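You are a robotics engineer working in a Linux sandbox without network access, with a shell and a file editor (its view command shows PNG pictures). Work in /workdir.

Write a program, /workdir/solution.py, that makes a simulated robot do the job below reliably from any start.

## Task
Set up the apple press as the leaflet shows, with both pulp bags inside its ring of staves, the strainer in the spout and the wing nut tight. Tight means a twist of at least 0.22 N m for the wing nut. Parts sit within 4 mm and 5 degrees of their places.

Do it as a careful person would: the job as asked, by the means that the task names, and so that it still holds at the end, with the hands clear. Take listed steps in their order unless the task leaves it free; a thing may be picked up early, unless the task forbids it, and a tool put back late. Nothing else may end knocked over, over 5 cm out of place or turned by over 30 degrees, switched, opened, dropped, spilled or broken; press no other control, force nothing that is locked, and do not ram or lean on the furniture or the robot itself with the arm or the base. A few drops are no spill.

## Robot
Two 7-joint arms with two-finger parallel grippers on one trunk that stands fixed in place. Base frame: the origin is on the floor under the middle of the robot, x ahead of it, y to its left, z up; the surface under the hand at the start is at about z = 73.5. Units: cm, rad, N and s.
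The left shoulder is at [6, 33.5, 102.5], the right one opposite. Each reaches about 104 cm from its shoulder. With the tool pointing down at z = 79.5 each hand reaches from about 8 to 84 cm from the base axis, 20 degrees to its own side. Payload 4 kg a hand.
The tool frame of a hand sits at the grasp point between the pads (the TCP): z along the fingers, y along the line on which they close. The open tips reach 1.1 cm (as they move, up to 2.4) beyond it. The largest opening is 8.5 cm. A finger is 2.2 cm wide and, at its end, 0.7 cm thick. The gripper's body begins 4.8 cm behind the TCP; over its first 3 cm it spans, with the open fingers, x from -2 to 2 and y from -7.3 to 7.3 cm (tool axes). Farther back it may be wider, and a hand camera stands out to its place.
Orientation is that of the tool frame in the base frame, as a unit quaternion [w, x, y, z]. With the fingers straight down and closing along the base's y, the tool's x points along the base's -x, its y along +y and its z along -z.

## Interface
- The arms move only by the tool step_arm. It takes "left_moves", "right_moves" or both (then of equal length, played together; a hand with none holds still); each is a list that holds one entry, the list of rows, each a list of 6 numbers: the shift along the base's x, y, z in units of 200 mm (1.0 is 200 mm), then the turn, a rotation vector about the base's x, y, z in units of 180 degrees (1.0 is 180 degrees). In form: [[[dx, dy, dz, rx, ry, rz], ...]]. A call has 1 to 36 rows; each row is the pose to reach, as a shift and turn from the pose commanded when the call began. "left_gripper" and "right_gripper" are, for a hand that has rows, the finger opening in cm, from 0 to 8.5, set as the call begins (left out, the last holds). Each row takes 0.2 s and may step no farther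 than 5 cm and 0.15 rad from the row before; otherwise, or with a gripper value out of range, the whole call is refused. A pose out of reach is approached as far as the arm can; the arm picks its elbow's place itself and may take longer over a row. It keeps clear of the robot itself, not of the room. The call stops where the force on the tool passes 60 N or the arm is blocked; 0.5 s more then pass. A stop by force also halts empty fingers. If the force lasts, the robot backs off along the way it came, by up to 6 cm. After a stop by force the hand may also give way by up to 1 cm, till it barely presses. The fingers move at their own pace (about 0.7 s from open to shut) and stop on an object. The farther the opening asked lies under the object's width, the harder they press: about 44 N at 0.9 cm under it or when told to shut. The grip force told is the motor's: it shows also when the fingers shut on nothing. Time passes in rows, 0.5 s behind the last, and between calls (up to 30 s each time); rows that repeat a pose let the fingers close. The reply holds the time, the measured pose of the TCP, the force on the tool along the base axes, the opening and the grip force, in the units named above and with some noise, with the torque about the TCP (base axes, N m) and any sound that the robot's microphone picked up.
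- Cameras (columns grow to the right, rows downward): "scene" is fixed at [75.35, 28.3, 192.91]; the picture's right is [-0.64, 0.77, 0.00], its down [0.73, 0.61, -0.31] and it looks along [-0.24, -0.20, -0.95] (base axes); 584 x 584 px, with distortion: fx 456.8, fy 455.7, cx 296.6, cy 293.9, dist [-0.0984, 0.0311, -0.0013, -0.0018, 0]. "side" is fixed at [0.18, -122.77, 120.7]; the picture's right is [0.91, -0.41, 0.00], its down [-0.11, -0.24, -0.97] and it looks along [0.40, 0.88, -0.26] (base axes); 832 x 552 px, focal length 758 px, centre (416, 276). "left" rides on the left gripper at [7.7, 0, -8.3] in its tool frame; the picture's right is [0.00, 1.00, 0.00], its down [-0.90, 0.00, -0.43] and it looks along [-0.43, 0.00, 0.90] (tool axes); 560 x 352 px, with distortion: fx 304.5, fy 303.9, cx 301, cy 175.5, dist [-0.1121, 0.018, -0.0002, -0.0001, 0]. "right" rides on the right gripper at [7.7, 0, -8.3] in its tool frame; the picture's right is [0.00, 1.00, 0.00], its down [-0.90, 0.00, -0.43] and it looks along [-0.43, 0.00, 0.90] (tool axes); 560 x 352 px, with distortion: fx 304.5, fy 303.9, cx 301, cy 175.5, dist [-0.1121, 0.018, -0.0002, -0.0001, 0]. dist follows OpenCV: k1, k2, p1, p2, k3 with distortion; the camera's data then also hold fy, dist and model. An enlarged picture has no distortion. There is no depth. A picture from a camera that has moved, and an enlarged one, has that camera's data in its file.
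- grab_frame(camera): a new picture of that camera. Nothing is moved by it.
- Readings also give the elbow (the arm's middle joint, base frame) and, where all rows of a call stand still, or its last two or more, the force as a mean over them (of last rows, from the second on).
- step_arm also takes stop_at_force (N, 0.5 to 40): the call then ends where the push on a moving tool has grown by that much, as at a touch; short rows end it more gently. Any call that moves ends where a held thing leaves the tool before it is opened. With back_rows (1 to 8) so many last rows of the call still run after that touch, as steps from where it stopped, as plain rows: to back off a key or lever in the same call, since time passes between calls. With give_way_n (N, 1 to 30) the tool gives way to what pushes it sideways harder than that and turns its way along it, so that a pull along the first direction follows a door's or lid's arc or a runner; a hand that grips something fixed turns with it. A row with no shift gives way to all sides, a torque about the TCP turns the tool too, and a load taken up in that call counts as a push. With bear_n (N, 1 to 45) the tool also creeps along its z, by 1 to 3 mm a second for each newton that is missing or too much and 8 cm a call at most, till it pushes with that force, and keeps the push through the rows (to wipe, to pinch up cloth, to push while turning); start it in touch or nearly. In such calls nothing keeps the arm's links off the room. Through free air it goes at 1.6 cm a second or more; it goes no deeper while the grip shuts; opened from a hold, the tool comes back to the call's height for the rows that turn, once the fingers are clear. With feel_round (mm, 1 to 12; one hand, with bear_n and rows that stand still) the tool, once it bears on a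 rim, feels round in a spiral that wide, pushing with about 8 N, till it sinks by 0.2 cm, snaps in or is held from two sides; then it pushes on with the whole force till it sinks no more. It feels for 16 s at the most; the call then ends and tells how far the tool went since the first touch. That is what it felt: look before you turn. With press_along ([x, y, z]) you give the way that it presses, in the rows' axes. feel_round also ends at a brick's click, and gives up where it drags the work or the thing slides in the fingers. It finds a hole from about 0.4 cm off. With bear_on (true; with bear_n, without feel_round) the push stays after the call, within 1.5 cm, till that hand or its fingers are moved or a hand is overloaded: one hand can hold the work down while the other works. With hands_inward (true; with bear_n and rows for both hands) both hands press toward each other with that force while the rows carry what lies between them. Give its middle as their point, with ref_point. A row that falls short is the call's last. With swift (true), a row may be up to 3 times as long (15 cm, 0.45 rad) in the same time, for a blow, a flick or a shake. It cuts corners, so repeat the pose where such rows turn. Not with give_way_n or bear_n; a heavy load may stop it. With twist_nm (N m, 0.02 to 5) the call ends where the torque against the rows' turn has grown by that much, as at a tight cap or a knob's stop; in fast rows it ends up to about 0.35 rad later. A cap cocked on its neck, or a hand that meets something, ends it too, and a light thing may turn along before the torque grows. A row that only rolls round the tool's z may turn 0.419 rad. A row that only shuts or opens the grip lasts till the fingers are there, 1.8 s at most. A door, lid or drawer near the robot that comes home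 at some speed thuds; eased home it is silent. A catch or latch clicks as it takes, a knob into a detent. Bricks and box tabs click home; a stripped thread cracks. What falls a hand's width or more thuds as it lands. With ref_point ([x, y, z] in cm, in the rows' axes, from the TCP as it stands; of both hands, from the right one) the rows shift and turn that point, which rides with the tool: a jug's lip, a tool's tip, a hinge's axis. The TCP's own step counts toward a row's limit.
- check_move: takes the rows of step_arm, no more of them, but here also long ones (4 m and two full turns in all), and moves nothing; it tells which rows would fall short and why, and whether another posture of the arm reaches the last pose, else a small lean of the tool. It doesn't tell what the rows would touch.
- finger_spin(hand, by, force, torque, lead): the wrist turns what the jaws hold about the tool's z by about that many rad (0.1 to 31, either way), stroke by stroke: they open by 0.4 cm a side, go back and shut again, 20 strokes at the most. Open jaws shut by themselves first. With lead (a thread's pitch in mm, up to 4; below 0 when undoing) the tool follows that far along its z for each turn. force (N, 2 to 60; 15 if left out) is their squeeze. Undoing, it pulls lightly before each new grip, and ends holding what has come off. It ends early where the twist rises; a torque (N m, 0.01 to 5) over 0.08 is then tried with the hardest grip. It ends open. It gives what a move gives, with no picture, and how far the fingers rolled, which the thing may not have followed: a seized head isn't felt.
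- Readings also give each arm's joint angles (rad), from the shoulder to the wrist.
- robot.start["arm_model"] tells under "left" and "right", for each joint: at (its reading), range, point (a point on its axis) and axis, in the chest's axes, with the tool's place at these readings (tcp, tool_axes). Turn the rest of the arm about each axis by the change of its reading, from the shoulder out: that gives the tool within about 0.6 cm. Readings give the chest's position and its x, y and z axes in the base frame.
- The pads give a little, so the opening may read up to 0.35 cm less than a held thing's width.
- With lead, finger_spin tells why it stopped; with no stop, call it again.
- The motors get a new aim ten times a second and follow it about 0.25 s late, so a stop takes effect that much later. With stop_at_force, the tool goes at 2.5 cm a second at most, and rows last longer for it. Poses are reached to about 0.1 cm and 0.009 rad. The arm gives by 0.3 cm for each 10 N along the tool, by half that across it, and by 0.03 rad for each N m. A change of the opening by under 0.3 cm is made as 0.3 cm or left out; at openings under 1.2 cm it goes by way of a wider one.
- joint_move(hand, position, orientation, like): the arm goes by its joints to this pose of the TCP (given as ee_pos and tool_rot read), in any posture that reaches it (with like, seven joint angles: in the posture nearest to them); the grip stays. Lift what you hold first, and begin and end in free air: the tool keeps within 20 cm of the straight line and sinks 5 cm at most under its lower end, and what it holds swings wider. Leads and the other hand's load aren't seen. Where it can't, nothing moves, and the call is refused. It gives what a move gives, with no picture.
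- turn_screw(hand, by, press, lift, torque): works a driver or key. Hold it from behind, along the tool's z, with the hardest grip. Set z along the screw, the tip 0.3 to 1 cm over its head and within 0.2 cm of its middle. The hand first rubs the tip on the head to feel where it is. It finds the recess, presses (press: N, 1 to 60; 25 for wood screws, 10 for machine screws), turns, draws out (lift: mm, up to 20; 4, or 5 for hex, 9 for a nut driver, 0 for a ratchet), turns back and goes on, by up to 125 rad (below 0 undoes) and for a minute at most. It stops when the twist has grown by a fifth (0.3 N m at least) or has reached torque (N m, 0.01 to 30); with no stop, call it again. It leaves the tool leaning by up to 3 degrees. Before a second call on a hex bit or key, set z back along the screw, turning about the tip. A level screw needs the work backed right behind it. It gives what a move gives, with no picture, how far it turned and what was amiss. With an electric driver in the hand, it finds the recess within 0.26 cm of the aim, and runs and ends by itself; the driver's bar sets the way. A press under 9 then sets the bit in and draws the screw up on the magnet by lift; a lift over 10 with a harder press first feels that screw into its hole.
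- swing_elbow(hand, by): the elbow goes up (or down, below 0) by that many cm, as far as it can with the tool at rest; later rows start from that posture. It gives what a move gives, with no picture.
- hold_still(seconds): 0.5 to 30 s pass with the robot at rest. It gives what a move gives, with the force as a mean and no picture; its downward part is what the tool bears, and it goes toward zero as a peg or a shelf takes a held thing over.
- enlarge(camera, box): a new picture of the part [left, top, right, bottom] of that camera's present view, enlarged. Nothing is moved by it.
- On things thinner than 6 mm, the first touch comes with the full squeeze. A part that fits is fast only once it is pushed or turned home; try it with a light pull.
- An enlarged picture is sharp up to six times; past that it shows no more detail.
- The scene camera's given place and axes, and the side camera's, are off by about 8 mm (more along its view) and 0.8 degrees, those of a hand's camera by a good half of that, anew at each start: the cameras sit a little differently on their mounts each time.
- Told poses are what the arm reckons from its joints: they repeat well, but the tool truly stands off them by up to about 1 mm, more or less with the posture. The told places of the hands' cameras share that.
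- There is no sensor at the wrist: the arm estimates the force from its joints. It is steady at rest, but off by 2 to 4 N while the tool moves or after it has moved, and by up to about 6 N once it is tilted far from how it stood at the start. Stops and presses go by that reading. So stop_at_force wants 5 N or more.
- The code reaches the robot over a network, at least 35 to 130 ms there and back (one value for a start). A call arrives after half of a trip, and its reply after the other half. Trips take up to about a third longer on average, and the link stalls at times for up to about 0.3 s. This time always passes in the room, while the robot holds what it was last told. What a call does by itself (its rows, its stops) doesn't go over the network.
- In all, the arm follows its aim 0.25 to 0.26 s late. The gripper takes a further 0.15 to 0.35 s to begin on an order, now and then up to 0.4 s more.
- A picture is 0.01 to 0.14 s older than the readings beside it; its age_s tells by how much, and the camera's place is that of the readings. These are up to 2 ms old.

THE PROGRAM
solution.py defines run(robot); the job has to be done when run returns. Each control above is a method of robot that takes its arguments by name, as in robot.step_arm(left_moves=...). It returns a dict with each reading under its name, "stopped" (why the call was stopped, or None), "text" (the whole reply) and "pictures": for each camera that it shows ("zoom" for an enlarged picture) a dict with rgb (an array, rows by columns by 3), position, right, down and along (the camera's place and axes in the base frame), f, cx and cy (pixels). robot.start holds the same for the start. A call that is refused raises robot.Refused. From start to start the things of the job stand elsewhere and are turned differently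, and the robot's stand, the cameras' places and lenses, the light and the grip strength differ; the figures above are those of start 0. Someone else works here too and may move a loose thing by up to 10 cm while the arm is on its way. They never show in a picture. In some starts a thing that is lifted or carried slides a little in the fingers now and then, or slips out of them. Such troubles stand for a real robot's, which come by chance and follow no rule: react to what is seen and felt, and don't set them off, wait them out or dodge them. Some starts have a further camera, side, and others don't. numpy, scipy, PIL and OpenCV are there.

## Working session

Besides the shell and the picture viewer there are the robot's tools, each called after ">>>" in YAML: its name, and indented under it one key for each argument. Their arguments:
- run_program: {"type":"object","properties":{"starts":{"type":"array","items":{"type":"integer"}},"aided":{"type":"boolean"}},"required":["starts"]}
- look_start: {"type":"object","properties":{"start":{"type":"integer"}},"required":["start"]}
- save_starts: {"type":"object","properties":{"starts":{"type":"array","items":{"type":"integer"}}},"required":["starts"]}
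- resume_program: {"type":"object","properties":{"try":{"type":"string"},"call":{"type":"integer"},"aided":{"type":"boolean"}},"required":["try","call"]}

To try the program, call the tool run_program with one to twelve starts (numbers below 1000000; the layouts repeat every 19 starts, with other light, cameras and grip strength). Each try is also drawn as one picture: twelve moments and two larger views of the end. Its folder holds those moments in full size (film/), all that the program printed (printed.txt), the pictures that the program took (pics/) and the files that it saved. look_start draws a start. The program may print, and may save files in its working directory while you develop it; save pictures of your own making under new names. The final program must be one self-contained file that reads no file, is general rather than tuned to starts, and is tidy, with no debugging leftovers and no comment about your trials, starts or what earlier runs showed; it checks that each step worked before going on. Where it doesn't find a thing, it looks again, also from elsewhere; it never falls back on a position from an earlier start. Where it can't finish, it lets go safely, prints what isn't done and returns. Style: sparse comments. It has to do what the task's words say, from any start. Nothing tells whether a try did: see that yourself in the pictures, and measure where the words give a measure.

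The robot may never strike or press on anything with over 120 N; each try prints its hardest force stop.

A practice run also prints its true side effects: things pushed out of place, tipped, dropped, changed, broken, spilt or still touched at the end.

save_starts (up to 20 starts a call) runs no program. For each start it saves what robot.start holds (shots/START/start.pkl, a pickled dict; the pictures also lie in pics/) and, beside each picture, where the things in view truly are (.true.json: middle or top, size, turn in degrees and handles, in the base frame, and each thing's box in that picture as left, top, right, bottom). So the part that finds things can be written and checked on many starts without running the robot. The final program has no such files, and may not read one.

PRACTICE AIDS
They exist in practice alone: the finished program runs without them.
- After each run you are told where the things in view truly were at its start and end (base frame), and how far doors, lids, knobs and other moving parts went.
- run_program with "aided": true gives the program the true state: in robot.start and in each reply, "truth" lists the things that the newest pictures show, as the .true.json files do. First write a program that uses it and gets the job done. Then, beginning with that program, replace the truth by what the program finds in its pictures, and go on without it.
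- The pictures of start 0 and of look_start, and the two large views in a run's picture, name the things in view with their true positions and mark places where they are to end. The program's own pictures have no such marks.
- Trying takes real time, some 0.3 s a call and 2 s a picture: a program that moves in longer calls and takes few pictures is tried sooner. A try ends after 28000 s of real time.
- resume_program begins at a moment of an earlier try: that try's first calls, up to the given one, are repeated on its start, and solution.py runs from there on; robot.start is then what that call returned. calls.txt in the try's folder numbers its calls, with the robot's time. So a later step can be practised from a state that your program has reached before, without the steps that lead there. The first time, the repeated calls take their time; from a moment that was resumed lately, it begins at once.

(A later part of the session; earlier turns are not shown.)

```bash
cd /workdir && cat src/45_grasps.py src/50_job.py w/dbg.py w/e2.py
```

```text
# ---------------------------------------------------------------- grasps

Grasp = collections.namedtuple("Grasp", "tool width before after cost")
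Plan = collections.namedtuple("Plan", "cost arm thing grasp start goal")


def grasps(point, yaw, pad, width, before, after, pitches, cost=0.0):
    """Tool poses in a part's frame with the point pad behind the tips; before and after are openings."""
    out = []
    for pitch in rad(pitches):
        R = hand_rot(yaw, pitch)
        tool = pose(point - R[:, 2] * (reach(width) - pad), R)
        out.append(Grasp(tool, width, before, after, cost + 2 * pitch ** 2 + 0.6 * abs(pitch)))
    return out


LEANS = (0, -10, 10, -20, 20, -30, 30, -40, 40, 50)
GRASPS = {
    STRAINER: grasps((0, 0, 3.2), 0, 0.6, 0.3, 1.8, 1.5, LEANS) + grasps((0, 0, 3.2), PI / 2, 0.6, 2.6, 3.8, 3.3, LEANS, 3),
    STAVE: grasps((0, 0, 10.2), 0, 0.85, 1.2, 2.6, 1.9, LEANS) + grasps((0, 0, 10.2), PI / 2, 0.85, 2.2, 3.4, 2.9, LEANS, 1.5),
    BAG: [g for side in (1, -1) for way in (1, -1) for off in (1.9, 2.3) for g in
          grasps((0, side * off, 4.7), way * PI / 2, 1.0, 3.9, 5.6, 4.25, side * way * np.array([12, 20, 28, 36]), off - 1.9)],
    HOOP: [g for yaw in (0, PI) for x in (8.35, 8.6) for g in grasps((x, 0, 1.0), yaw, 0.6, 1.3, 2.8, 2.2, LEANS, 2 * (x - 8.35))],
    PLATE: grasps((0, 0, 2.7), 0, 0.7, 3.2, 4.6, 3.9, LEANS),
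    BLOCK: grasps((0, 0, 2.5), 0, 1.0, 4.8, 6.4, 5.6, LEANS),
    WASHER: grasps((0, 0, 0.2), 0, 0.35, 3.2, 4.4, 4.0, LEANS[:7]),
    LYING_NUT: [g for way in (1, -1) for g in
                grasps((0, 0.67, 1.45), way * PI / 2, 0.55, 7.96, WIDE, WIDE, way * np.array([25, 30, 35, 55, 60, 65]))],
    NUT: grasps((0, 0, 1.25), 0, 0.9, 2.76, 4.0, 3.6, (0,)),
}


def hand_room(gap, T, things, enough):
    hand = hand_shape(round(gap, 1))
    return clearance(hand, T, things, min(enough, apply(T, hand.cloud)[:, 2].min() - TABLE))


def shaft(shape, T, things):
    """How far a part has to rise from this pose to be clear of the other things."""
    return next((h + 1 for h in range(26, 2, -1) if clearance(shape, raised(T, h), things, 1.2) < 1.2), 3)


def plan_move(arms, thing, goals, things):
    """The cheapest way to take a part and set it at one of the goal poses, or None."""
    shape = thing.shape
    starts = [thing.T @ turn for turn in shape.turns()]
    shafts = functools.lru_cache(None)(lambda i: shaft(shape, goals[i], things))

    def best_end(arm, grasp, poses, gap, rise, bound):
        best = bound, None
        costs = [arm.solve(T @ grasp.tool)[1] for T in poses]
        for i in np.argsort(costs):
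            if costs[i] >= best[0]:
                break
            tool = poses[i] @ grasp.tool
            cost = max(costs[i], arm.solve(raised(tool, rise(i)))[1])
            room = hand_room(gap, tool, things, 0.8) if cost < best[0] else 0
            if room > 0.08 and cost + 4 * (0.8 - room) ** 2 < best[0]:
                best = cost + 4 * (0.8 - room) ** 2, poses[i]
        return best

    best = Plan(12.0, *[None] * 5)
    for grasp, arm in itertools.product(sorted(GRASPS[shape], key=lambda g: g.cost), arms):
        if grasp.cost < best.cost and clearance(hand_shape(grasp.before), grasp.tool, [Thing(shape, np.eye(4))], 1) > 0.04:
            taking, start = best_end(arm, grasp, starts, grasp.before, lambda i: 5, best.cost - grasp.cost)
            if start is not None:
                setting, goal = best_end(arm, grasp, goals, grasp.after, shafts, best.cost - grasp.cost - taking)
                if goal is not None:
                    best = Plan(grasp.cost + taking + setting, arm, thing, grasp, start, goal)
    return best if best.arm else None


# ---------------------------------------------------------------- finding the parts

TABLE_WINDOW = (52, 12), (32, 66)
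BACK_WINDOW = (85, 15), (25, 60)


class Scene(Bench):
    def survey(self):
        """Pictures of the whole table from above, with the arms that took them."""
        rows, views = [(41, 15), (52, 4), (66, 0)], []
        for arm, y, stops in ((self.right, -26, rows), (self.left, 16, rows), (self.left, 52, rows[::-1])):
            if arm.gap < WIDE - 0.3:
                arm.jaws(WIDE)
            for x, back in stops:
                R = hand_rot(PI, CAMERA_PITCH - rad(back))
                self.travel(arm, pose(np.array([x, y, 120]) - R @ pos(MOUNT), R))
                views.append((arm, arm.view()))
        return views

    def calibrate(self, arm):
        """Finds how the camera sits on the hand from several views of the pan."""
        options, chosen, views = self.viewpoints(arm, pos(self.pan.T) + SOCKET_TOP * UP, 38, (15, 25, 35)), [], []
        for _ in range(5):
            chosen.append(max(options, key=lambda o: min([norm(difference(o[1], T)[1]) for T in chosen] + [2]) - 0.2 * o[0])[1])
        for T in sorted(chosen, key=lambda T: arm.solve(T)[0][6]):
            self.travel(arm, T)
            views.append(arm.view(apply(self.pan.T, PAN.creases[:, :3])))
        T, share = fit(views, PAN, self.pan.T, spans=(0.9, 0.7, 0.5, 0.4, 0.3, 0.2, 0.15, 0.1, 0.08, 0.08), arm=arm)
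        self.pan.put(T, None)
        arm.calibrated = True

    def add(self, shape, local, holder=None):
        self.things.append(Thing(shape, local, holder))
        return self.things[-1]

    def take_stock(self):
        survey = self.survey()
        views = [view for _, view in survey]
        self.pan = self.add(PAN, search(views, PAN, *TABLE_WINDOW)[0][1])
        for arm in self.arms:
            self.calibrate(arm)
        for arm, view in survey:
            view.correct(arm.cam_error)
        for shape in (LEAFLET, RACK, RACK, PLATE, TRAY, LYING_NUT, BAG, BAG, JUG, HOOP, BLOCK):
            found = search(views, shape, *(BACK_WINDOW if shape in (LEAFLET, JUG) else TABLE_WINDOW), self.things)
            if found and found[0][0] > 0.3:
                thing = self.add(shape, found[0][1])
                if shape is RACK:
                    for hole in RACK_HOLES:
                        self.add(STAVE, hole, thing)
                if shape is TRAY:
                    ends = [apply(thing.T, np.c_[disc(1.2, 12) + [x, 0], np.full(12, 2.8)]) for x in (-2.6, 2.6)]
                    if np.argmax([sum((v.look_up(v.colour("yellow"), P) * v.sees(P)).sum() for v in views) for P in ends]):
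                        thing.put(thing.T @ flat(yaw=PI), None)
                    self.add(STRAINER, flat(2.6, 0, 0.4), thing)
                    self.add(WASHER, flat(-2.6, 0, 2.4), thing)

    def every(self, shape):
        return [t for t in self.things if t.shape is shape]

    def look_at(self, thing, arm):
        """A close look from above."""
        point = thing.middle
        self.travel(arm, self.viewpoints(arm, point, 34)[0][1])
        view = arm.view(apply(thing.T, thing.shape.cloud * [1.3, 1.3, 1]))
        T, share = fit([view], thing.shape, thing.T, self.others(thing))
        thing.put(T, thing.holder)


# ---------------------------------------------------------------- the job

class Job(Scene):
    def take(self, plan):
        arm, thing, grasp = plan.arm, plan.thing, plan.grasp
        thing.put(plan.start, thing.holder)
        if abs(arm.gap - grasp.before) > 0.3:
            arm.jaws(grasp.before)
        rise = 5.0
        self.travel(arm, raised(thing.T @ grasp.tool, rise))
        view = arm.view(apply(thing.T, thing.shape.cloud))
        T, share = fit([view], thing.shape, thing.T, self.others(thing), (0.2, 0.15, 0.1, 0.07, 0.05, 0.05))
        thing.put(T, thing.holder)
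        tool = T @ grasp.tool
        arm.move(raised(tool, rise - 1), tool, stop_at_force=9)
        arm.settle(tool, 0.08)
        arm.jaws(max(0, grasp.width - 1.5))
        shift = inv(arm.T) @ T
        arm.held = thing
        thing.holder, thing.local = arm, shifted(inv(grasp.tool), (pos(shift) - pos(inv(grasp.tool))) * [1, 0, 1])
        arm.move(raised(arm.aim, rise), step=1.2)

    def check_hold(self, arm, site=None):
        thing, R = arm.held, arm.T[:3, :3]
        points = apply(thing.T, thing.shape.cloud)
        view = arm.view(points if site is None else np.vstack([points, site]))
        freedom = np.vstack([np.c_[R.T, np.zeros((3, 3))], np.r_[0, 0, 0, R[:, 1]]])
        T, share = fit([view], thing.shape, thing.T, self.others(thing), (0.2, 0.15, 0.1, 0.07, 0.05, 0.05), freedom, pos(arm.T))
        return view

    def set_down(self, plan, entry, holder):
        arm, thing, grasp = plan.arm, plan.thing, plan.grasp
        local = inv(holder.T) @ plan.goal if holder else plan.goal

        def tool():
            return (holder.T @ local if holder else local) @ inv(thing.local)

        self.travel(arm, raised(tool(), shaft(thing.shape, plan.goal, self.others(thing))))
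        site = apply(plan.goal, thing.shape.cloud * [1.5, 1.5, 0]) + entry * UP
        view = self.check_hold(arm, site)
        if holder is self.pan:
            T, share = fit([view], PAN, holder.T, self.others(holder), (0.15, 0.1, 0.07, 0.05, 0.05))
            holder.put(T, None)
        arm.move(raised(tool(), entry + 0.5), stop_at_force=9)
        arm.settle(raised(tool(), entry + 0.5))
        arm.move(raised(tool(), -self.extra), stop_at_force=13)
        self.note(arm, thing, tool())
        arm.jaws(grasp.after)
        arm.held = None
        thing.holder, thing.local = holder, local
        arm.move(raised(arm.aim, 5), step=1.2)
        view = arm.view(apply(thing.T, thing.shape.cloud))
        T, share = fit([view], thing.shape, thing.T, self.others(thing), (0.3, 0.2, 0.15, 0.1, 0.07, 0.05))

    def plan(self, thing, seats):
        goals = [self.pan.T @ seat @ turn for seat in seats for turn in thing.shape.turns()]
        return plan_move(self.arms, thing, goals, self.others(thing))

    def strain(self, point):
        return min(norm((point - arm.shoulder)[:2]) for arm in self.arms)

    def next_stave(self, seat):
        plans = []
        for rack in self.every(RACK):
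            staves = sorted((t for t in self.every(STAVE) if t.holder is rack), key=lambda t: -self.strain(t.middle))
            plans += itertools.islice(filter(None, (self.plan(t, [seat]) for t in staves)), 1)
        return min(plans, key=lambda p: p.cost, default=None)

    def stave_seats(self):
        seats = [flat(yaw=a) @ flat(RING_R, 0, FLOOR, PI / 2) for a in SOCKET_ANGLES]
        return sorted(seats, key=lambda seat: -self.strain(pos(self.pan.T @ seat)))

    def run(self):
        self.take_stock()
        self.assemble()

import pickle, time as _time
np.set_printoptions(precision=2,suppress=True,linewidth=170)
LOG=open('log.txt','w'); PICS=[]; NCALL=[0]
def log(*a): print('[%d]'%NCALL[0],*a,file=LOG,flush=True)
def fmt(T):
    return '(%.2f %.2f %.2f y%.1f t%.1f)'%(*pos(T),np.degrees(yaw_of(T)),np.degrees(np.arccos(min(1,abs(T[2,2])))))
class Tap:
    def __init__(s,r): s.r=r; s.start=r.start; s.Refused=r.Refused
    def __getattr__(s,n):
        def call(**k):
            NCALL[0]+=1
            try: out=getattr(s.r,n)(**k)
            except Exception as e:
                log(n,'REFUSED',e); raise
            if n not in('enlarge','grab_frame'):
                side=k.get('hand') or ('left' if 'left_moves' in k else 'right')
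                extra=[l for l in out['text'].split('\n') if l and not l.startswith(('left_','right_','chest','time_s','left joints','right joints'))]
                o={a:(round(b,2) if isinstance(b,float) else b) for a,b in k.items() if a not in('hand','position','orientation','like') and 'moves' not in a}
                log(' ',n[:4],side[0],len(k[side+'_moves'][0]) if side+'_moves' in k else '',o or '','t%.0f'%out['time_s'],np.array(out[side+'_ee_pos']),'g',out[side+'_finger_gap'],'F',np.round(out[side+'_force'],1),'M',np.array(out[side+'_torque']),out['stopped'] or '',extra or '')
            return out
        return call
_vinit=View.__init__
def _init(self,picture,tcp,gap,error,margin):
    _vinit(self,picture,tcp,gap,error,margin); self.id=len(PICS); p=dict(picture); p.update(tp=np.array(tcp),gap=gap,err=error.copy(),margin=margin,call=NCALL[0]); PICS.append(p)
View.__init__=_init
FITS=[]
_fit=fit
def fit(views,shape,T,things=(),*a,**k):
    T1,share=_fit(views,shape,T,things,*a,**k)
    d=difference(T,T1); log('fit',shape.name,'pics',[v.id for v in views],fmt(T1),'moved',d[0],np.degrees(d[1]),'share %.2f'%share)
    nm=[n for n,v in globals().items() if v is shape][0]
    FITS.append(dict(pics=[v.id for v in views],shape=nm,T0=T,T=T1,share=share,things=[([n for n,v in globals().items() if v is t.shape][0],t.T) for t in things],uv=[v.project(v.edges(shape,T1,things)[:,:3]) for v in views],args=(a,{x:y for x,y in k.items() if x!='arm'})))
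    return T1,share
EXTRA={}
def dump(): pickle.dump(dict(pics=PICS,fits=FITS,extra=EXTRA),open('out.pkl','wb'))
SIDE={}
def side(robot,name,P,half=8,cam='side'):
    try: c=SIDE.get(cam) or robot.start['pictures'].get(cam) or robot.grab_frame(camera=cam)['pictures'][cam]; SIDE[cam]=c
    except Exception: return
    d=np.array(P)-c['position']; z=d@c['along']; u=c['cx']+c['f']*(d@c['right'])/z; v=c['cy']+c['f']*(d@c['down'])/z; h=half*c['f']/z
    H,W=c['rgb'].shape[:2]; w=h*W/H
    u=np.clip(u,w,W-w); v=np.clip(v,h,H-h)
    p=robot.enlarge(camera=cam,box=[float(u-w),float(v-h),float(u+w),float(v+h)])['pictures']['zoom']; cv2.imwrite('side_'+name+'.png',p['rgb'][:,:,::-1])
def state(j):
    names={v:n for n,v in globals().items() if isinstance(v,Shape)}
    idx=lambda h: None if h is None else h.side if isinstance(h,Arm) else j.things.index(h)
    return dict(things=[(names[t.shape],t.local,idx(t.holder)) for t in j.things],err={a.side:a.cam_error for a in j.arms},parked=[a.side for a in j.parked],
        model=j.robot.start['arm_model'],lens={a.side:{k:a.lens[k] for k in('f','cx','cy')} for a in j.arms})
def mark(j,name):
    EXTRA.setdefault('marks',{})[name]=(NCALL[0],state(j)); log('MARK',name)
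def restore(robot,blob):
    import base64
    n,st=pickle.loads(base64.b64decode(blob)); NCALL[0]=n
    tap=Tap(robot); tap.start=dict(robot.start); tap.start['arm_model']=st['model']
    tap.start['pictures']={s:dict(l,rgb=np.zeros((352,560,3))) for s,l in st['lens'].items()}
    if 'left_ee_pos' not in tap.start: tap.start.update({k:v for k,v in robot.hold_still(seconds=.5).items() if k!='pictures'}); NCALL[0]+=1
    j=Job(tap); arms={a.side:a for a in j.arms}
    j.things=[Thing(globals()[nm],loc) for nm,loc,h in st['things']]
    for t,(nm,loc,h) in zip(j.things,st['things']):
        t.holder=None if h is None else arms[h] if isinstance(h,str) else j.things[h]
        if isinstance(h,str): arms[h].held=t
    for s,a in arms.items(): a.cam_error=st['err'][s]; a.calibrated=True
    j.parked={arms[s] for s in st['parked']}; j.pan=j.things[0]
    return j
def note(self,arm,thing,tool):
    log('PLACED',thing.shape.name,'off',pos(arm.T)-pos(tool),'part z',thing.T[2,3]-TABLE)
    if thing.shape is not STAVE: side(self.robot,'%d_%s'%(NCALL[0],thing.shape.name[:4]),thing.middle,7)
Job.note=note; Job.extra=.5
def run(robot):
    j=Job(Tap(robot))
    try:
        j.take_stock(); mark(j,'stock')
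        def go(p,entry):
            log('PLAN',p.thing.shape.name,p.arm.side,'%.1f'%p.cost,fmt(p.goal@p.grasp.tool)); j.take(p); j.set_down(p,entry,j.pan)
        j.look_at(j.every(TRAY)[0],j.left)
        go(j.plan(j.every(STRAINER)[0],[flat(SLOT_X,0,FLOOR,PI/2)]),1.9); mark(j,'strainer')
        seats=[flat(0,BAG_X,FLOOR,PI/2),flat(0,-BAG_X,FLOOR,-PI/2)]
        for b in j.every(BAG):
            j.look_at(b,j.left); p=j.plan(b,seats); seats=[x for x in seats if not np.allclose(j.pan.T@x,p.goal)]; go(p,2.2)
        mark(j,'bags')
        for r in j.every(RACK): j.look_at(r,j.left if r.T[1,3]>0 else j.right)
        for seat in j.stave_seats(): go(j.next_stave(seat),2.2)
        mark(j,'staves'); j.extra=1.2
        for sh,seat,entry,a in ((HOOP,flat(0,0,14.5,PI/2),1.7,j.right),(PLATE,flat(z=11),8.9,j.left),(BLOCK,flat(z=14.4),5.5,j.right),(WASHER,flat(z=18.3),1.5,j.left)):
            t=j.every(sh)[0]
            if sh is not WASHER: j.look_at(t,a)
            go(j.plan(t,[seat]),entry); mark(j,sh.name)
            side(j.robot,'after_'+sh.name,pos(j.pan.T)+15*UP,7)
    finally: dump()
```

```bash
cd /workdir && ls runs runs/009_start0 | head -80 && grep -n "MARK\|PLAN\|PLACED" runs/009_start0/log.txt | head -70 && sed -n '/MARK staves/,$p' runs/009_start0/log.txt | cut -c1-220 | head -100; cat w/show.py w/lib.py
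```

```text
runs:
002_start0
003_start0
004_start0
005_start0
006_start19
006_start20
006_start21
006_start22
006_start24
006_start25
006_start26
006_start28
006_start30
006_start32
006_start34
006_start35
007_start0
008_start0
009_start0

runs/009_start0:
calls.txt
film
film.png
log.txt
out.pkl
pics
printed.txt
side_108_bag.png
side_345_hoop.png
side_366_plat.png
side_390_bloc.png
side_410_wash.png
side_64_stra.png
side_86_bag.png
side_after_block.png
side_after_hoop.png
side_after_plate.png
side_after_washer.png
solution.py
30:[46] MARK stock
34:[49] PLAN strainer right 0.1 (43.76 2.20 83.50 y89.8 t0.0)
51:[64] PLACED strainer off [0.03 0.05 0.01] part z 5.01007692273447
55:[68] MARK strainer
60:[72] PLAN bag left 1.6 (53.04 4.92 84.38 y179.7 t20.0)
76:[86] PLACED bag off [ 0.07 -0.01 -0.02] part z 4.9851805665471005
84:[94] PLAN bag right 2.4 (53.07 -0.75 84.38 y-179.8 t20.0)
100:[108] PLACED bag off [0.05 0.01 0.02] part z 5.02282389799835
104:[112] MARK bags
113:[120] PLAN stave left 0.4 (61.53 0.57 90.27 y-105.0 t0.0)
129:[134] PLACED stave off [-0.   -0.01  0.02] part z 5.020038599722625
133:[137] PLAN stave left 0.4 (61.49 3.94 90.25 y-74.6 t10.0)
150:[152] PLACED stave off [ 0.02 -0.07  0.  ] part z 5.002449857595039
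154:[155] PLAN stave right 0.4 (59.87 -2.29 90.25 y45.5 t10.0)
171:[170] PLACED stave off [ 0.03  0.03 -0.01] part z 4.989603703676593
175:[173] PLAN stave left 0.4 (60.04 6.33 90.27 y-45.2 t0.0)
192:[188] PLACED stave off [-0.02 -0.04 -0.01] part z 4.990077444520068
196:[191] PLAN stave right 0.4 (57.43 -3.64 90.27 y15.5 t0.0)
213:[206] PLACED stave off [ 0.04  0.03 -0.03] part z 4.970199622397914
217:[209] PLAN stave left 0.3 (57.36 7.88 90.27 y-15.2 t0.0)
234:[224] PLACED stave off [ 0.01 -0.07  0.02] part z 5.020284982912244
238:[227] PLAN stave left 0.4 (54.34 -3.63 90.27 y-14.6 t0.0)
254:[241] PLACED stave off [ 0.04 -0.01  0.02] part z 5.020547550789317
258:[244] PLAN stave left 0.4 (51.49 -2.06 90.27 y-44.4 t0.0)
274:[258] PLACED stave off [-0.01 -0.06  0.  ] part z 5.00018472032626
278:[261] PLAN stave left 0.3 (49.97 0.64 90.27 y-74.6 t0.0)
294:[275] PLACED stave off [-0.01 -0.03  0.  ] part z 5.000006982512275
298:[278] PLAN stave left 0.3 (54.20 7.96 90.27 y15.5 t0.0)
314:[292] PLACED stave off [ 0.03 -0.07  0.01] part z 5.010066844590327
318:[295] PLAN stave left 0.3 (50.00 3.74 90.27 y75.4 t0.0)
334:[309] PLACED stave off [ 0.06 -0.02 -0.01] part z 4.990152554217559
338:[312] PLAN stave left 0.4 (51.45 6.42 90.27 y45.4 t0.0)
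354:[326] PLACED stave off [ 0.03 -0.06  0.  ] part z 5.0
358:[329] MARK staves
363:[333] PLAN hoop right 0.5 (55.85 -6.14 90.82 y-89.5 t0.0)
377:[345] PLACED hoop off [-0.   -0.02 -1.22] part z 13.259708327062484
381:[349] MARK hoop
386:[354] PLAN plate left 0.5 (55.76 2.09 88.83 y-0.3 t0.0)
400:[366] PLACED plate off [ 0.   -0.02 -0.01] part z 10.990011509733648
404:[370] MARK plate
409:[375] PLAN block left 0.0 (55.75 2.21 91.53 y-2.9 t0.0)
426:[390] PLACED block off [0.01 0.01 0.  ] part z 14.400049229663693
430:[394] MARK block
431:[395] PLAN washer right 1.3 (55.75 2.21 93.98 y-2.9 t0.0)
448:[410] PLACED washer off [ 0.   -0.07 -0.2 ] part z 18.09997213938084
452:[414] MARK washer
[329] MARK staves
[330]   step l 3  t765 [51.41  6.34 97.81] g 1.89 F [-0.2  1.3  1. ] M [-0.27 -0.02  0.14]  
[331]   join l   t772 [ 30.01  53.94 110.  ] g 1.89 F [-0.9  1.6 -0.4] M [-0.23  0.02  0.13]  
[332]   join r   t775 [ 47.68 -38.86  97.69] g 1.89 F [-1.8 -0.8 -0.2] M [ 0.09 -0.44 -0.07]  
[333] fit hoop pics [69] (50.82 -37.74 73.50 y-1.5 t0.0) moved [-0.04  0.03  0.  ] [ 0.    0.   -0.47] share 0.62
[333] PLAN hoop right 0.5 (55.85 -6.14 90.82 y-89.5 t0.0)
[334]   step r 2 {'right_gripper': 2.8} t777 [ 47.68 -38.91  97.69] g 2.76 F [-1.7 -0.8  0. ] M [ 0.09 -0.42 -0.07]  
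[335]   join r   t780 [ 59.15 -37.95  81.27] g 2.76 F [-0.2  0.3  0.9] M [-0.02 -0.11  0.05]  
[336] fit hoop pics [70] (50.86 -37.80 73.50 y5.2 t0.0) moved [ 0.04 -0.06  0.  ] [0.   0.   6.64] share 0.46
[337]   step r 5 {'stop_at_force': 9} t783 [ 59.13 -37.06  76.28] g 2.76 F [-1.1  0.7  0.5] M [-0.13 -0.17  0.09]  
[338]   step r 2 {'right_gripper': 0.0} t784 [ 59.14 -37.06  76.29] g 0.0 F [-1.   0.7  0.4] M [-0.14 -0.16  0.09]  
[339]   step r 6  t786 [ 59.14 -37.01  81.33] g 0.0 F [-1.   0.6 -1. ] M [ 0.02 -0.26 -0.16]  
[340]   step r 10  t789 [ 59.13 -37.05 102.34] g 0.0 F [-0.5  0.3 -0.5] M [ 0.07 -0.2  -0.03]  
[341]   join r   t796 [ 55.79  -6.09 102.34] g 0.0 F [ 0.3 -0.8  0.8] M [ 0.05 -0.13 -0.11]  
[342]   step r 5  t798 [55.87 -6.11 93.78] g 0.0 F [0.5 0.1 1.8] M [ 0.02 -0.04 -0.01]  
[343] fit hoop pics [71] (55.78 2.21 91.00 y-89.4 t0.2) moved [0. 0. 0.] [0. 0. 0.] share 0.00
[343] fit pan pics [71] (55.76 2.09 73.50 y179.7 t0.0) moved [-0.02 -0.12  0.  ] [ 0.    0.   -0.75] share 0.81
[344]   step r 2 {'stop_at_force': 9} t799 [55.72 -6.19 92.98] g 0.0 F [-0.3  1.4  1.5] M [-0.05 -0.12  0.02]  
[345]   step r 3 {'stop_at_force': 13} t802 [55.72 -6.26 89.54] g 0.0 F [-0.5  0.7  2.1] M [-0.07 -0.23  0.13]  
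[345] PLACED hoop off [-0.   -0.02 -1.22] part z 13.259708327062484
[347]   step r 2 {'right_gripper': 2.2} t803 [55.72 -6.26 89.55] g 2.19 F [-0.5  0.8  2.1] M [-0.09 -0.23  0.13]  
[348]   step r 6  t805 [55.72 -6.23 94.55] g 2.19 F [ 0.2  0.8 -1.9] M [-0.06 -0.06 -0.15]  
[349] fit hoop pics [72] (55.64 2.24 88.00 y-88.6 t0.0) moved [-0.12  0.15  0.  ] [0.   0.   1.67] share 0.33
[349] MARK hoop
[351]   step r 3  t806 [55.77 -6.24 97.53] g 2.19 F [-1.4  0.7 -1.9] M [-0.19 -0.39 -0.08]  
[352]   join r   t814 [ 29.97 -54.02 109.97] g 2.19 F [0.7 1.1 0.3] M [-0.08  0.05 -0.06]  
[353]   join l   t818 [61.75 47.83 98.41] g 1.89 F [-0.1  0.8  0.9] M [-0.24 -0.03  0.17]  
[354] fit plate pics [73] (65.05 47.70 73.50 y-2.6 t0.0) moved [-0.03 -0.12  0.  ] [ 0.    0.   -2.65] share 0.92
[354] PLAN plate left 0.5 (55.76 2.09 88.83 y-0.3 t0.0)
[355]   step l 2 {'left_gripper': 4.6} t821 [61.72 47.83 98.33] g 4.56 F [-1.4  1.   0.7] M [-0.23 -0.22  0.18]  
[356]   join l   t828 [65.06 47.7  82.79] g 4.56 F [-0.3  1.8 -0.8] M [-0.35  0.04  0.31]  
[357] fit plate pics [74] (65.01 47.69 73.50 y42.0 t0.0) moved [-0.04 -0.01  0.  ] [ 0.   0.  -0.3] share 0.79
[358]   step l 4 {'stop_at_force': 9} t831 [65.   47.7  77.78] g 4.56 F [1.2 2.3 1. ] M [-0.29  0.27  0.32]  
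[359]   step l 2 {'left_gripper': 1.7} t832 [65.   47.7  77.83] g 3.15 F [-0.8  1.4  0.5] M [-0.11 -0.03  0.3 ]  
[360]   step l 6  t834 [65.   47.64 82.83] g 3.15 F [ 0.3 -0.1 -1.5] M [-0.06  0.11  0.11]  
[361]   step l 10  t838 [ 65.03  47.65 103.83] g 3.15 F [ 0.6  0.1 -2.4] M [-0.02  0.14  0.17]  
[362]   join l   t848 [ 55.8    2.03 103.87] g 3.15 F [-1.1  1.1 -0.4] M [-0.11  0.    0.1 ]  
[363]   step l 4  t849 [55.74  2.1  98.81] g 3.15 F [ 0.4 -0.2 -1.7] M [-0.04  0.11  0.25]  
[364] fit plate pics [75] (55.79 2.09 94.46 y179.7 t0.2) moved [ 0.04 -0.02 -0.02] [0.   0.18 0.  ] share 0.83
[364] fit pan pics [75] (55.75 2.21 73.50 y177.1 t0.0) moved [-0.01  0.12  0.  ] [ 0.    0.   -2.63] share 0.73
[365]   step l 2 {'stop_at_force': 9} t850 [55.73  2.2  98.23] g 3.15 F [ 1.1  1.4 -1. ] M [-0.26  0.19  0.44]  
[366]   step l 6 {'stop_at_force': 13} t855 [55.74  2.19 88.82] g 3.15 F [-0.2  0.4  0.3] M [-0.1   0.    0.27] stopped in row 6 (left hand): the force on the tool changed by as much as was asked; the commanded pose now 
[366] PLACED plate off [ 0.   -0.02 -0.01] part z 10.990011509733648
[368]   step l 2 {'left_gripper': 3.9} t857 [55.74  2.19 88.82] g 3.87 F [ 0.5  0.4 -0.3] M [-0.1   0.03  0.26]  
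[369]   step l 6  t859 [55.77  2.17 93.82] g 3.87 F [-0.1  0.9 -1.4] M [-0.3   0.11  0.1 ]  
[370] fit plate pics [76] (55.77 2.18 84.50 y176.3 t0.0) moved [ 0.02 -0.03  0.  ] [ 0.   0.  -0.8] share 0.69
[370] MARK plate
[372]   step l 4  t860 [55.77  2.13 99.76] g 3.87 F [-0.2 -0.8  0.9] M [ 0.06 -0.03  0.2 ]  
[373]   join l   t867 [ 29.95  54.01 110.01] g 3.87 F [1.3 1.4 2.3] M [-0.11  0.29  0.25]  
[374]   join r   t872 [ 32.17 -32.84  98.53] g 2.19 F [-1.8  0.  -0.1] M [-0.03 -0.46 -0.12]  
[375] fit block pics [77] (31.43 -29.56 73.50 y-1.3 t0.0) moved [-0.14 -0.01  0.  ] [ 0.    0.   -1.27] share 1.00
[375] PLAN block left 0.0 (55.75 2.21 91.53 y-2.9 t0.0)
[376]   step l 2 {'left_gripper': 6.4} t874 [ 29.96  54.03 110.01] g 6.48 F [-0.6  2.3 -1. ] M [-0.36 -0.04  0.23]  
[377]   step r 2  t875 [ 32.17 -32.85  98.53] g 2.19 F [-1.9  0.1  0. ] M [-0.05 -0.48 -0.11]  
[378]   join r   t880 [ 30.   -54.   109.99] g 2.19 F [-0.6  0.9 -0.2] M [ 0.03 -0.13 -0.09]  
[379]   join l   t888 [ 31.45 -29.58  91.06] g 6.48 F [-0.4  2.3 -1.6] M [-0.33  0.11  0.22]  
[380]   step l 5  t890 [ 31.43 -29.52  82.09] g 6.48 F [-1.1  1.   1.6] M [-0.24 -0.11  0.32]  
[381] fit block pics [78] (31.42 -29.56 73.50 y-1.5 t0.0) moved [-0.01  0.    0.  ] [ 0.    0.   -0.21] share 0.98
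[382]   step l 4 {'stop_at_force': 9} t893 [ 31.45 -29.53  77.08] g 6.48 F [0.7 1.4 0.8] M [-0.19  0.05  0.3 ]  
[383]   step l 2 {'left_gripper': 3.3} t894 [ 31.44 -29.53  77.11] g 4.8 F [0.8 1.4 1.8] M [-0.17  0.08  0.28]  
[384]   step l 6  t896 [ 31.38 -29.58  82.09] g 4.8 F [-1.1 -0.2 -0.9] M [-0.05 -0.07  0.13]  
[385]   step l 10  t899 [ 31.39 -29.55 103.08] g 4.8 F [0.  0.2 0.2] M [-0.01  0.03  0.23]  
[386]   join l   t907 [ 55.74   2.17 103.11] g 4.8 F [-0.8  0.4 -2.1] M [-0.2  -0.14  0.18]  
[387]   step l 3  t908 [55.74  2.2  98.57] g 4.8 F [-0.4  0.  -2.1] M [-0.1  -0.06  0.24]  
[388] fit block pics [79] (55.79 2.17 94.94 y177.0 t0.8) moved [ 0.02 -0.04 -0.02] [-0.03 -0.67 -0.  ] share 0.93
[388] fit pan pics [79] (55.75 2.21 73.50 y177.1 t0.0) moved [0. 0. 0.] [0. 0. 0.] share 0.00
[389]   step l 2 {'stop_at_force': 9} t910 [55.74  2.17 97.52] g 4.8 F [-1.1 -0.4 -1.2] M [ 0.05 -0.23  0.21]  
[390]   step l 4 {'stop_at_force': 13} t914 [55.74  2.22 91.51] g 4.8 F [-0.5 -0.3  0.5] M [-0.02  0.02  0.27] stopped in row 4 (left hand): the force on the tool changed by as much as was asked; the commanded pose now l
[390] PLACED block off [0.01 0.01 0.  ] part z 14.400049229663693
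[392]   step l 2 {'left_gripper': 5.6} t915 [55.74  2.22 91.51] g 5.67 F [-0.3 -0.2  0. ] M [-0.03  0.03  0.27]  
[393]   step l 6  t917 [55.8   2.21 96.48] g 5.67 F [-0.1  1.8 -1.4] M [-0.31  0.04  0.16]  
[394] fit block pics [80] (55.77 2.19 87.90 y176.0 t0.0) moved [ 0.03 -0.02  0.  ] [ 0.    0.   -1.13] share 0.90
[394] MARK block
[395] PLAN washer right 1.3 (55.75 2.21 93.98 y-2.9 t0.0)
[396]   step r 2 {'right_gripper': 4.4} t919 [ 30.   -53.99 109.97] g 4.41 F [-0.7  0.   0. ] M [ 0.12 -0.18 -0.03]  
[397]   step l 3  t921 [55.76  2.2  99.48] g 5.67 F [-0.2  0.7 -1.3] M [-0.15 -0.02  0.18]  
[398]   join l   t927 [ 30.04  54.04 110.  ] g 5.67 F [ 0.6 -0.6 -1.4] M [0.13 0.13 0.28]  
[399]   join r   t936 [34.09 22.74 95.11] g 4.41 F [-0.2 -0.6 -0.2] M [ 0.32 -0.14 -0.04]  
[400]   step r 6  t937 [34.19 22.65 83.07] g 4.41 F [-0.3  0.6  1.3] M [-0.1  -0.14 -0.03]  
[401] fit washer pics [81] (34.13 22.67 75.90 y127.3 t0.0) moved [-0.04 -0.06  0.  ] [ 0.    0.   -3.23] share 0.71
[402]   step r 4 {'stop_at_force': 9} t940 [34.17 22.66 78.08] g 4.41 F [0.2 0.9 3.1] M [-0.1  -0.12  0.04]  
[403]   step r 2 {'right_gripper': 1.7} t942 [34.17 22.67 78.11] g 3.12 F [0.2 0.8 3.5] M [-0.09 -0.12  0.04]  
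[404]   step r 6  t943 [34.14 22.66 83.11] g 3.12 F [-1.4  1.1 -2. ] M [-0.22 -0.37 -0.2 ]  
[405]   step r 9  t946 [ 34.13  22.68 101.09] g 3.12 F [0.4 1.  0.1] M [-0.08  0.09 -0.08]  
[406]   join r   t951 [ 55.78   2.25 101.13] g 3.12 F [-1.   0.6 -0.6] M [-0.14 -0.07 -0.09]  
[407]   step r 3  t952 [55.8   2.15 97.03] g 3.12 F [-0.4 -0.2  0.2] M [ 0.01 -0.1  -0.06]  
[408] fit washer pics [82] (55.84 2.14 94.91 y177.0 t1.0) moved [ 0.06 -0.01  0.09] [0.06 1.09 0.  ] share 0.99
[408] fit pan pics [82] (55.75 2.21 73.50 y177.1 t0.0) moved [0. 0. 0.] [0. 0. 0.] share 0.00
[409]   step r 2 {'stop_at_force': 9} t953 [55.8   2.21 96.  ] g 3.12 F [-0.4  0.4  3.2] M [-0.07 -0.16  0.09]  
[410]   step r 3 {'stop_at_force': 13} t956 [55.78  2.14 93.81] g 3.12 F [0.3 0.3 2.5] M [-0.12 -0.16  0.11] stopped in row 3 (right hand): the force on the tool changed by as much as was asked; the commanded pose now li
[410] PLACED washer off [ 0.   -0.07 -0.2 ] part z 18.09997213938084
[412]   step r 2 {'right_gripper': 4.0} t957 [55.78  2.14 93.81] g 3.99 F [0.4 0.6 1.9] M [-0.11 -0.17  0.1 ]  
[413]   step r 6  t959 [55.79  2.22 98.78] g 3.99 F [-0.2  0.4 -0.2] M [-0.01 -0.16 -0.09]  
[414] fit washer pics [83] (55.74 2.16 91.80 y174.3 t0.0) moved [-0.01 -0.06  0.  ] [ 0.    0.   -2.81] share 0.49
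[414] MARK washer
import pickle,sys,cv2,numpy as np
from lib import *
d=sys.argv[1]; o=pickle.load(open('/workdir/runs/%s/out.pkl'%d,'rb')); ims=[]
for a in sys.argv[2:]:
    if not a.isdigit():
        for f in sorted(glob.glob('/workdir/runs/%s/%s*.png'%(d,a))): im=cv2.resize(cv2.imread(f),(560,350)); cv2.putText(im,f.split('/')[-1],(3,14),0,.5,(0,255,255),1); ims.append(im)
        continue
    i=int(a); p=o['pics'][i]; v=mkview(p,margin=p['margin']); im=v.rgb[:,:,::-1].copy()
    for k,f in enumerate([f for f in o['fits'] if i in f['pics']][-3:]):
        for u in f['uv'][f['pics'].index(i)]: cv2.circle(im,(int(u[0]*16),int(u[1]*16)),12,[(0,255,0),(255,255,0),(255,0,255)][k],-1,cv2.LINE_AA,4)
    cv2.putText(im,'%d c%d'%(i,p['call']),(3,14),0,.5,(0,255,255),1); ims.append(im)
sheet(ims,3 if len(ims)!=4 else 2)
import glob,pickle,time
for _f in sorted(glob.glob('/workdir/src/*.py')): exec(compile(open(_f).read(),_f,'exec'))
np.set_printoptions(precision=3,suppress=True,linewidth=170)
def mkview(p,err=np.eye(4),gap=8.5,margin=.6): return View(p,p['tp'],p.get('gap',gap),p.get('err',err),margin)
def draw(v,items,k=1,im=None):
    if im is None:
        im=v.rgb[:,:,::-1].copy(); im[v.blocked>0]=im[v.blocked>0]*.6+np.array([80,0,0])
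        im=cv2.resize(im,None,fx=k,fy=k,interpolation=cv2.INTER_CUBIC)
    for sh,T in items:
        P=v.edges(sh,T)[:,:3] if (sh.solids or len(sh.creases)) else apply(T,np.r_[sh.borders[:,[0,1,4]],sh.borders[:,[0,1,5]]])
        for p in (v.project(P)+.5)*k-.5: cv2.circle(im,(int(p[0]*16),int(p[1]*16)),14,(0,255,0),-1,cv2.LINE_AA,4)
    return im
def sheet(ims,n,out='/workdir/w/a.png'):
    h=max(i.shape[0] for i in ims); w=max(i.shape[1] for i in ims)
    T=np.zeros((h*((len(ims)+n-1)//n),w*n,3),np.uint8)
    for k,i in enumerate(ims): T[k//n*h:k//n*h+i.shape[0],k%n*w:k%n*w+i.shape[1]]=i
    cv2.imwrite(out,T)
def fmt(T): return '(%.2f %.2f %.2f %.1f)'%(*pos(T),np.degrees(yaw_of(T)))
import os
if os.path.exists('/workdir/w/a.png'): os.remove('/workdir/w/a.png')
```

View /workdir/start0/pics/000_scene.png

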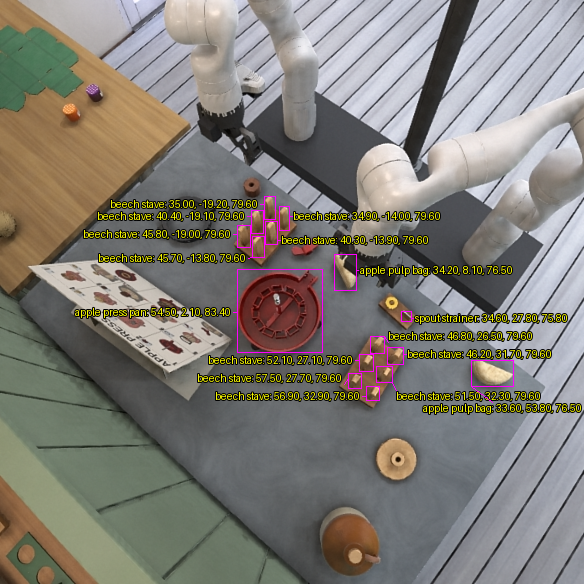

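```bash
cd /workdir/w && cat s3.py && python show.py 009_start0 69 70 side_after_washer side_345 1 2
```

```text
from lib import *
ims=[]
for f in sorted(glob.glob('../runs/006_*/out.pkl'))+['../runs/007_start0/out.pkl']:
    o=pickle.load(open(f,'rb'))
    V=[mkview(p) for p in o.values()] if 'pics' not in o else [mkview(p,margin=.15) for p in [dict(p,err=o['extra'][s]) for p,s in zip(o['pics'],o['extra']['sides'])]]
    print(f[-10:-8],end=' '); things=[]; t=time.time()
    for sh,n in ((PAN,1),(LEAFLET,1),(RACK,2),(PLATE,1),(TRAY,1),(BAG,2),(JUG,1),(HOOP,1),(BLOCK,1),(LYING_NUT,1)):
        c,h={LEAFLET:((80,-10),(20,40)),JUG:((85,40),(25,40))}.get(sh,((52,12),(32,66)))
        r=search(V,sh,c,h,things,n+1); things+=[Thing(sh,T) for s,T in r[:n] if s>.3]
        print(sh.name[:4],'/'.join('%d'%(100*s) for s,T in r[:n+1]),end=' ')
        if sh is HOOP: print('%.2f'%fit(V,sh,r[0][1],spans=(.3,.2,.15))[1],end=' ')
    print('%.0fs'%(time.time()-t))
    X,Y=np.meshgrid(np.arange(100,15,-.3),np.arange(75,-55,-.3),indexing='ij'); P=np.dstack([X,Y,X*0+74.5])
    best=np.full(X.shape,1e9); im=np.zeros(X.shape+(3,),np.uint8)
    for v in V:
        d=np.where(v.sees(P),np.hypot(X-v.C[0],Y-v.C[1]),1e10); m=d<best; im[m]=v.look_up(v.rgb,P)[m][:,::-1]; best=np.minimum(best,d)
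    for t in things:
        for p in apply(t.T,t.shape.borders[:,[0,1,4]]): cv2.circle(im,(int((75-p[1])/.3),int((100-p[0])/.3)),1,(0,255,0),-1)
    ims.append(im)
sheet(ims,4)
```

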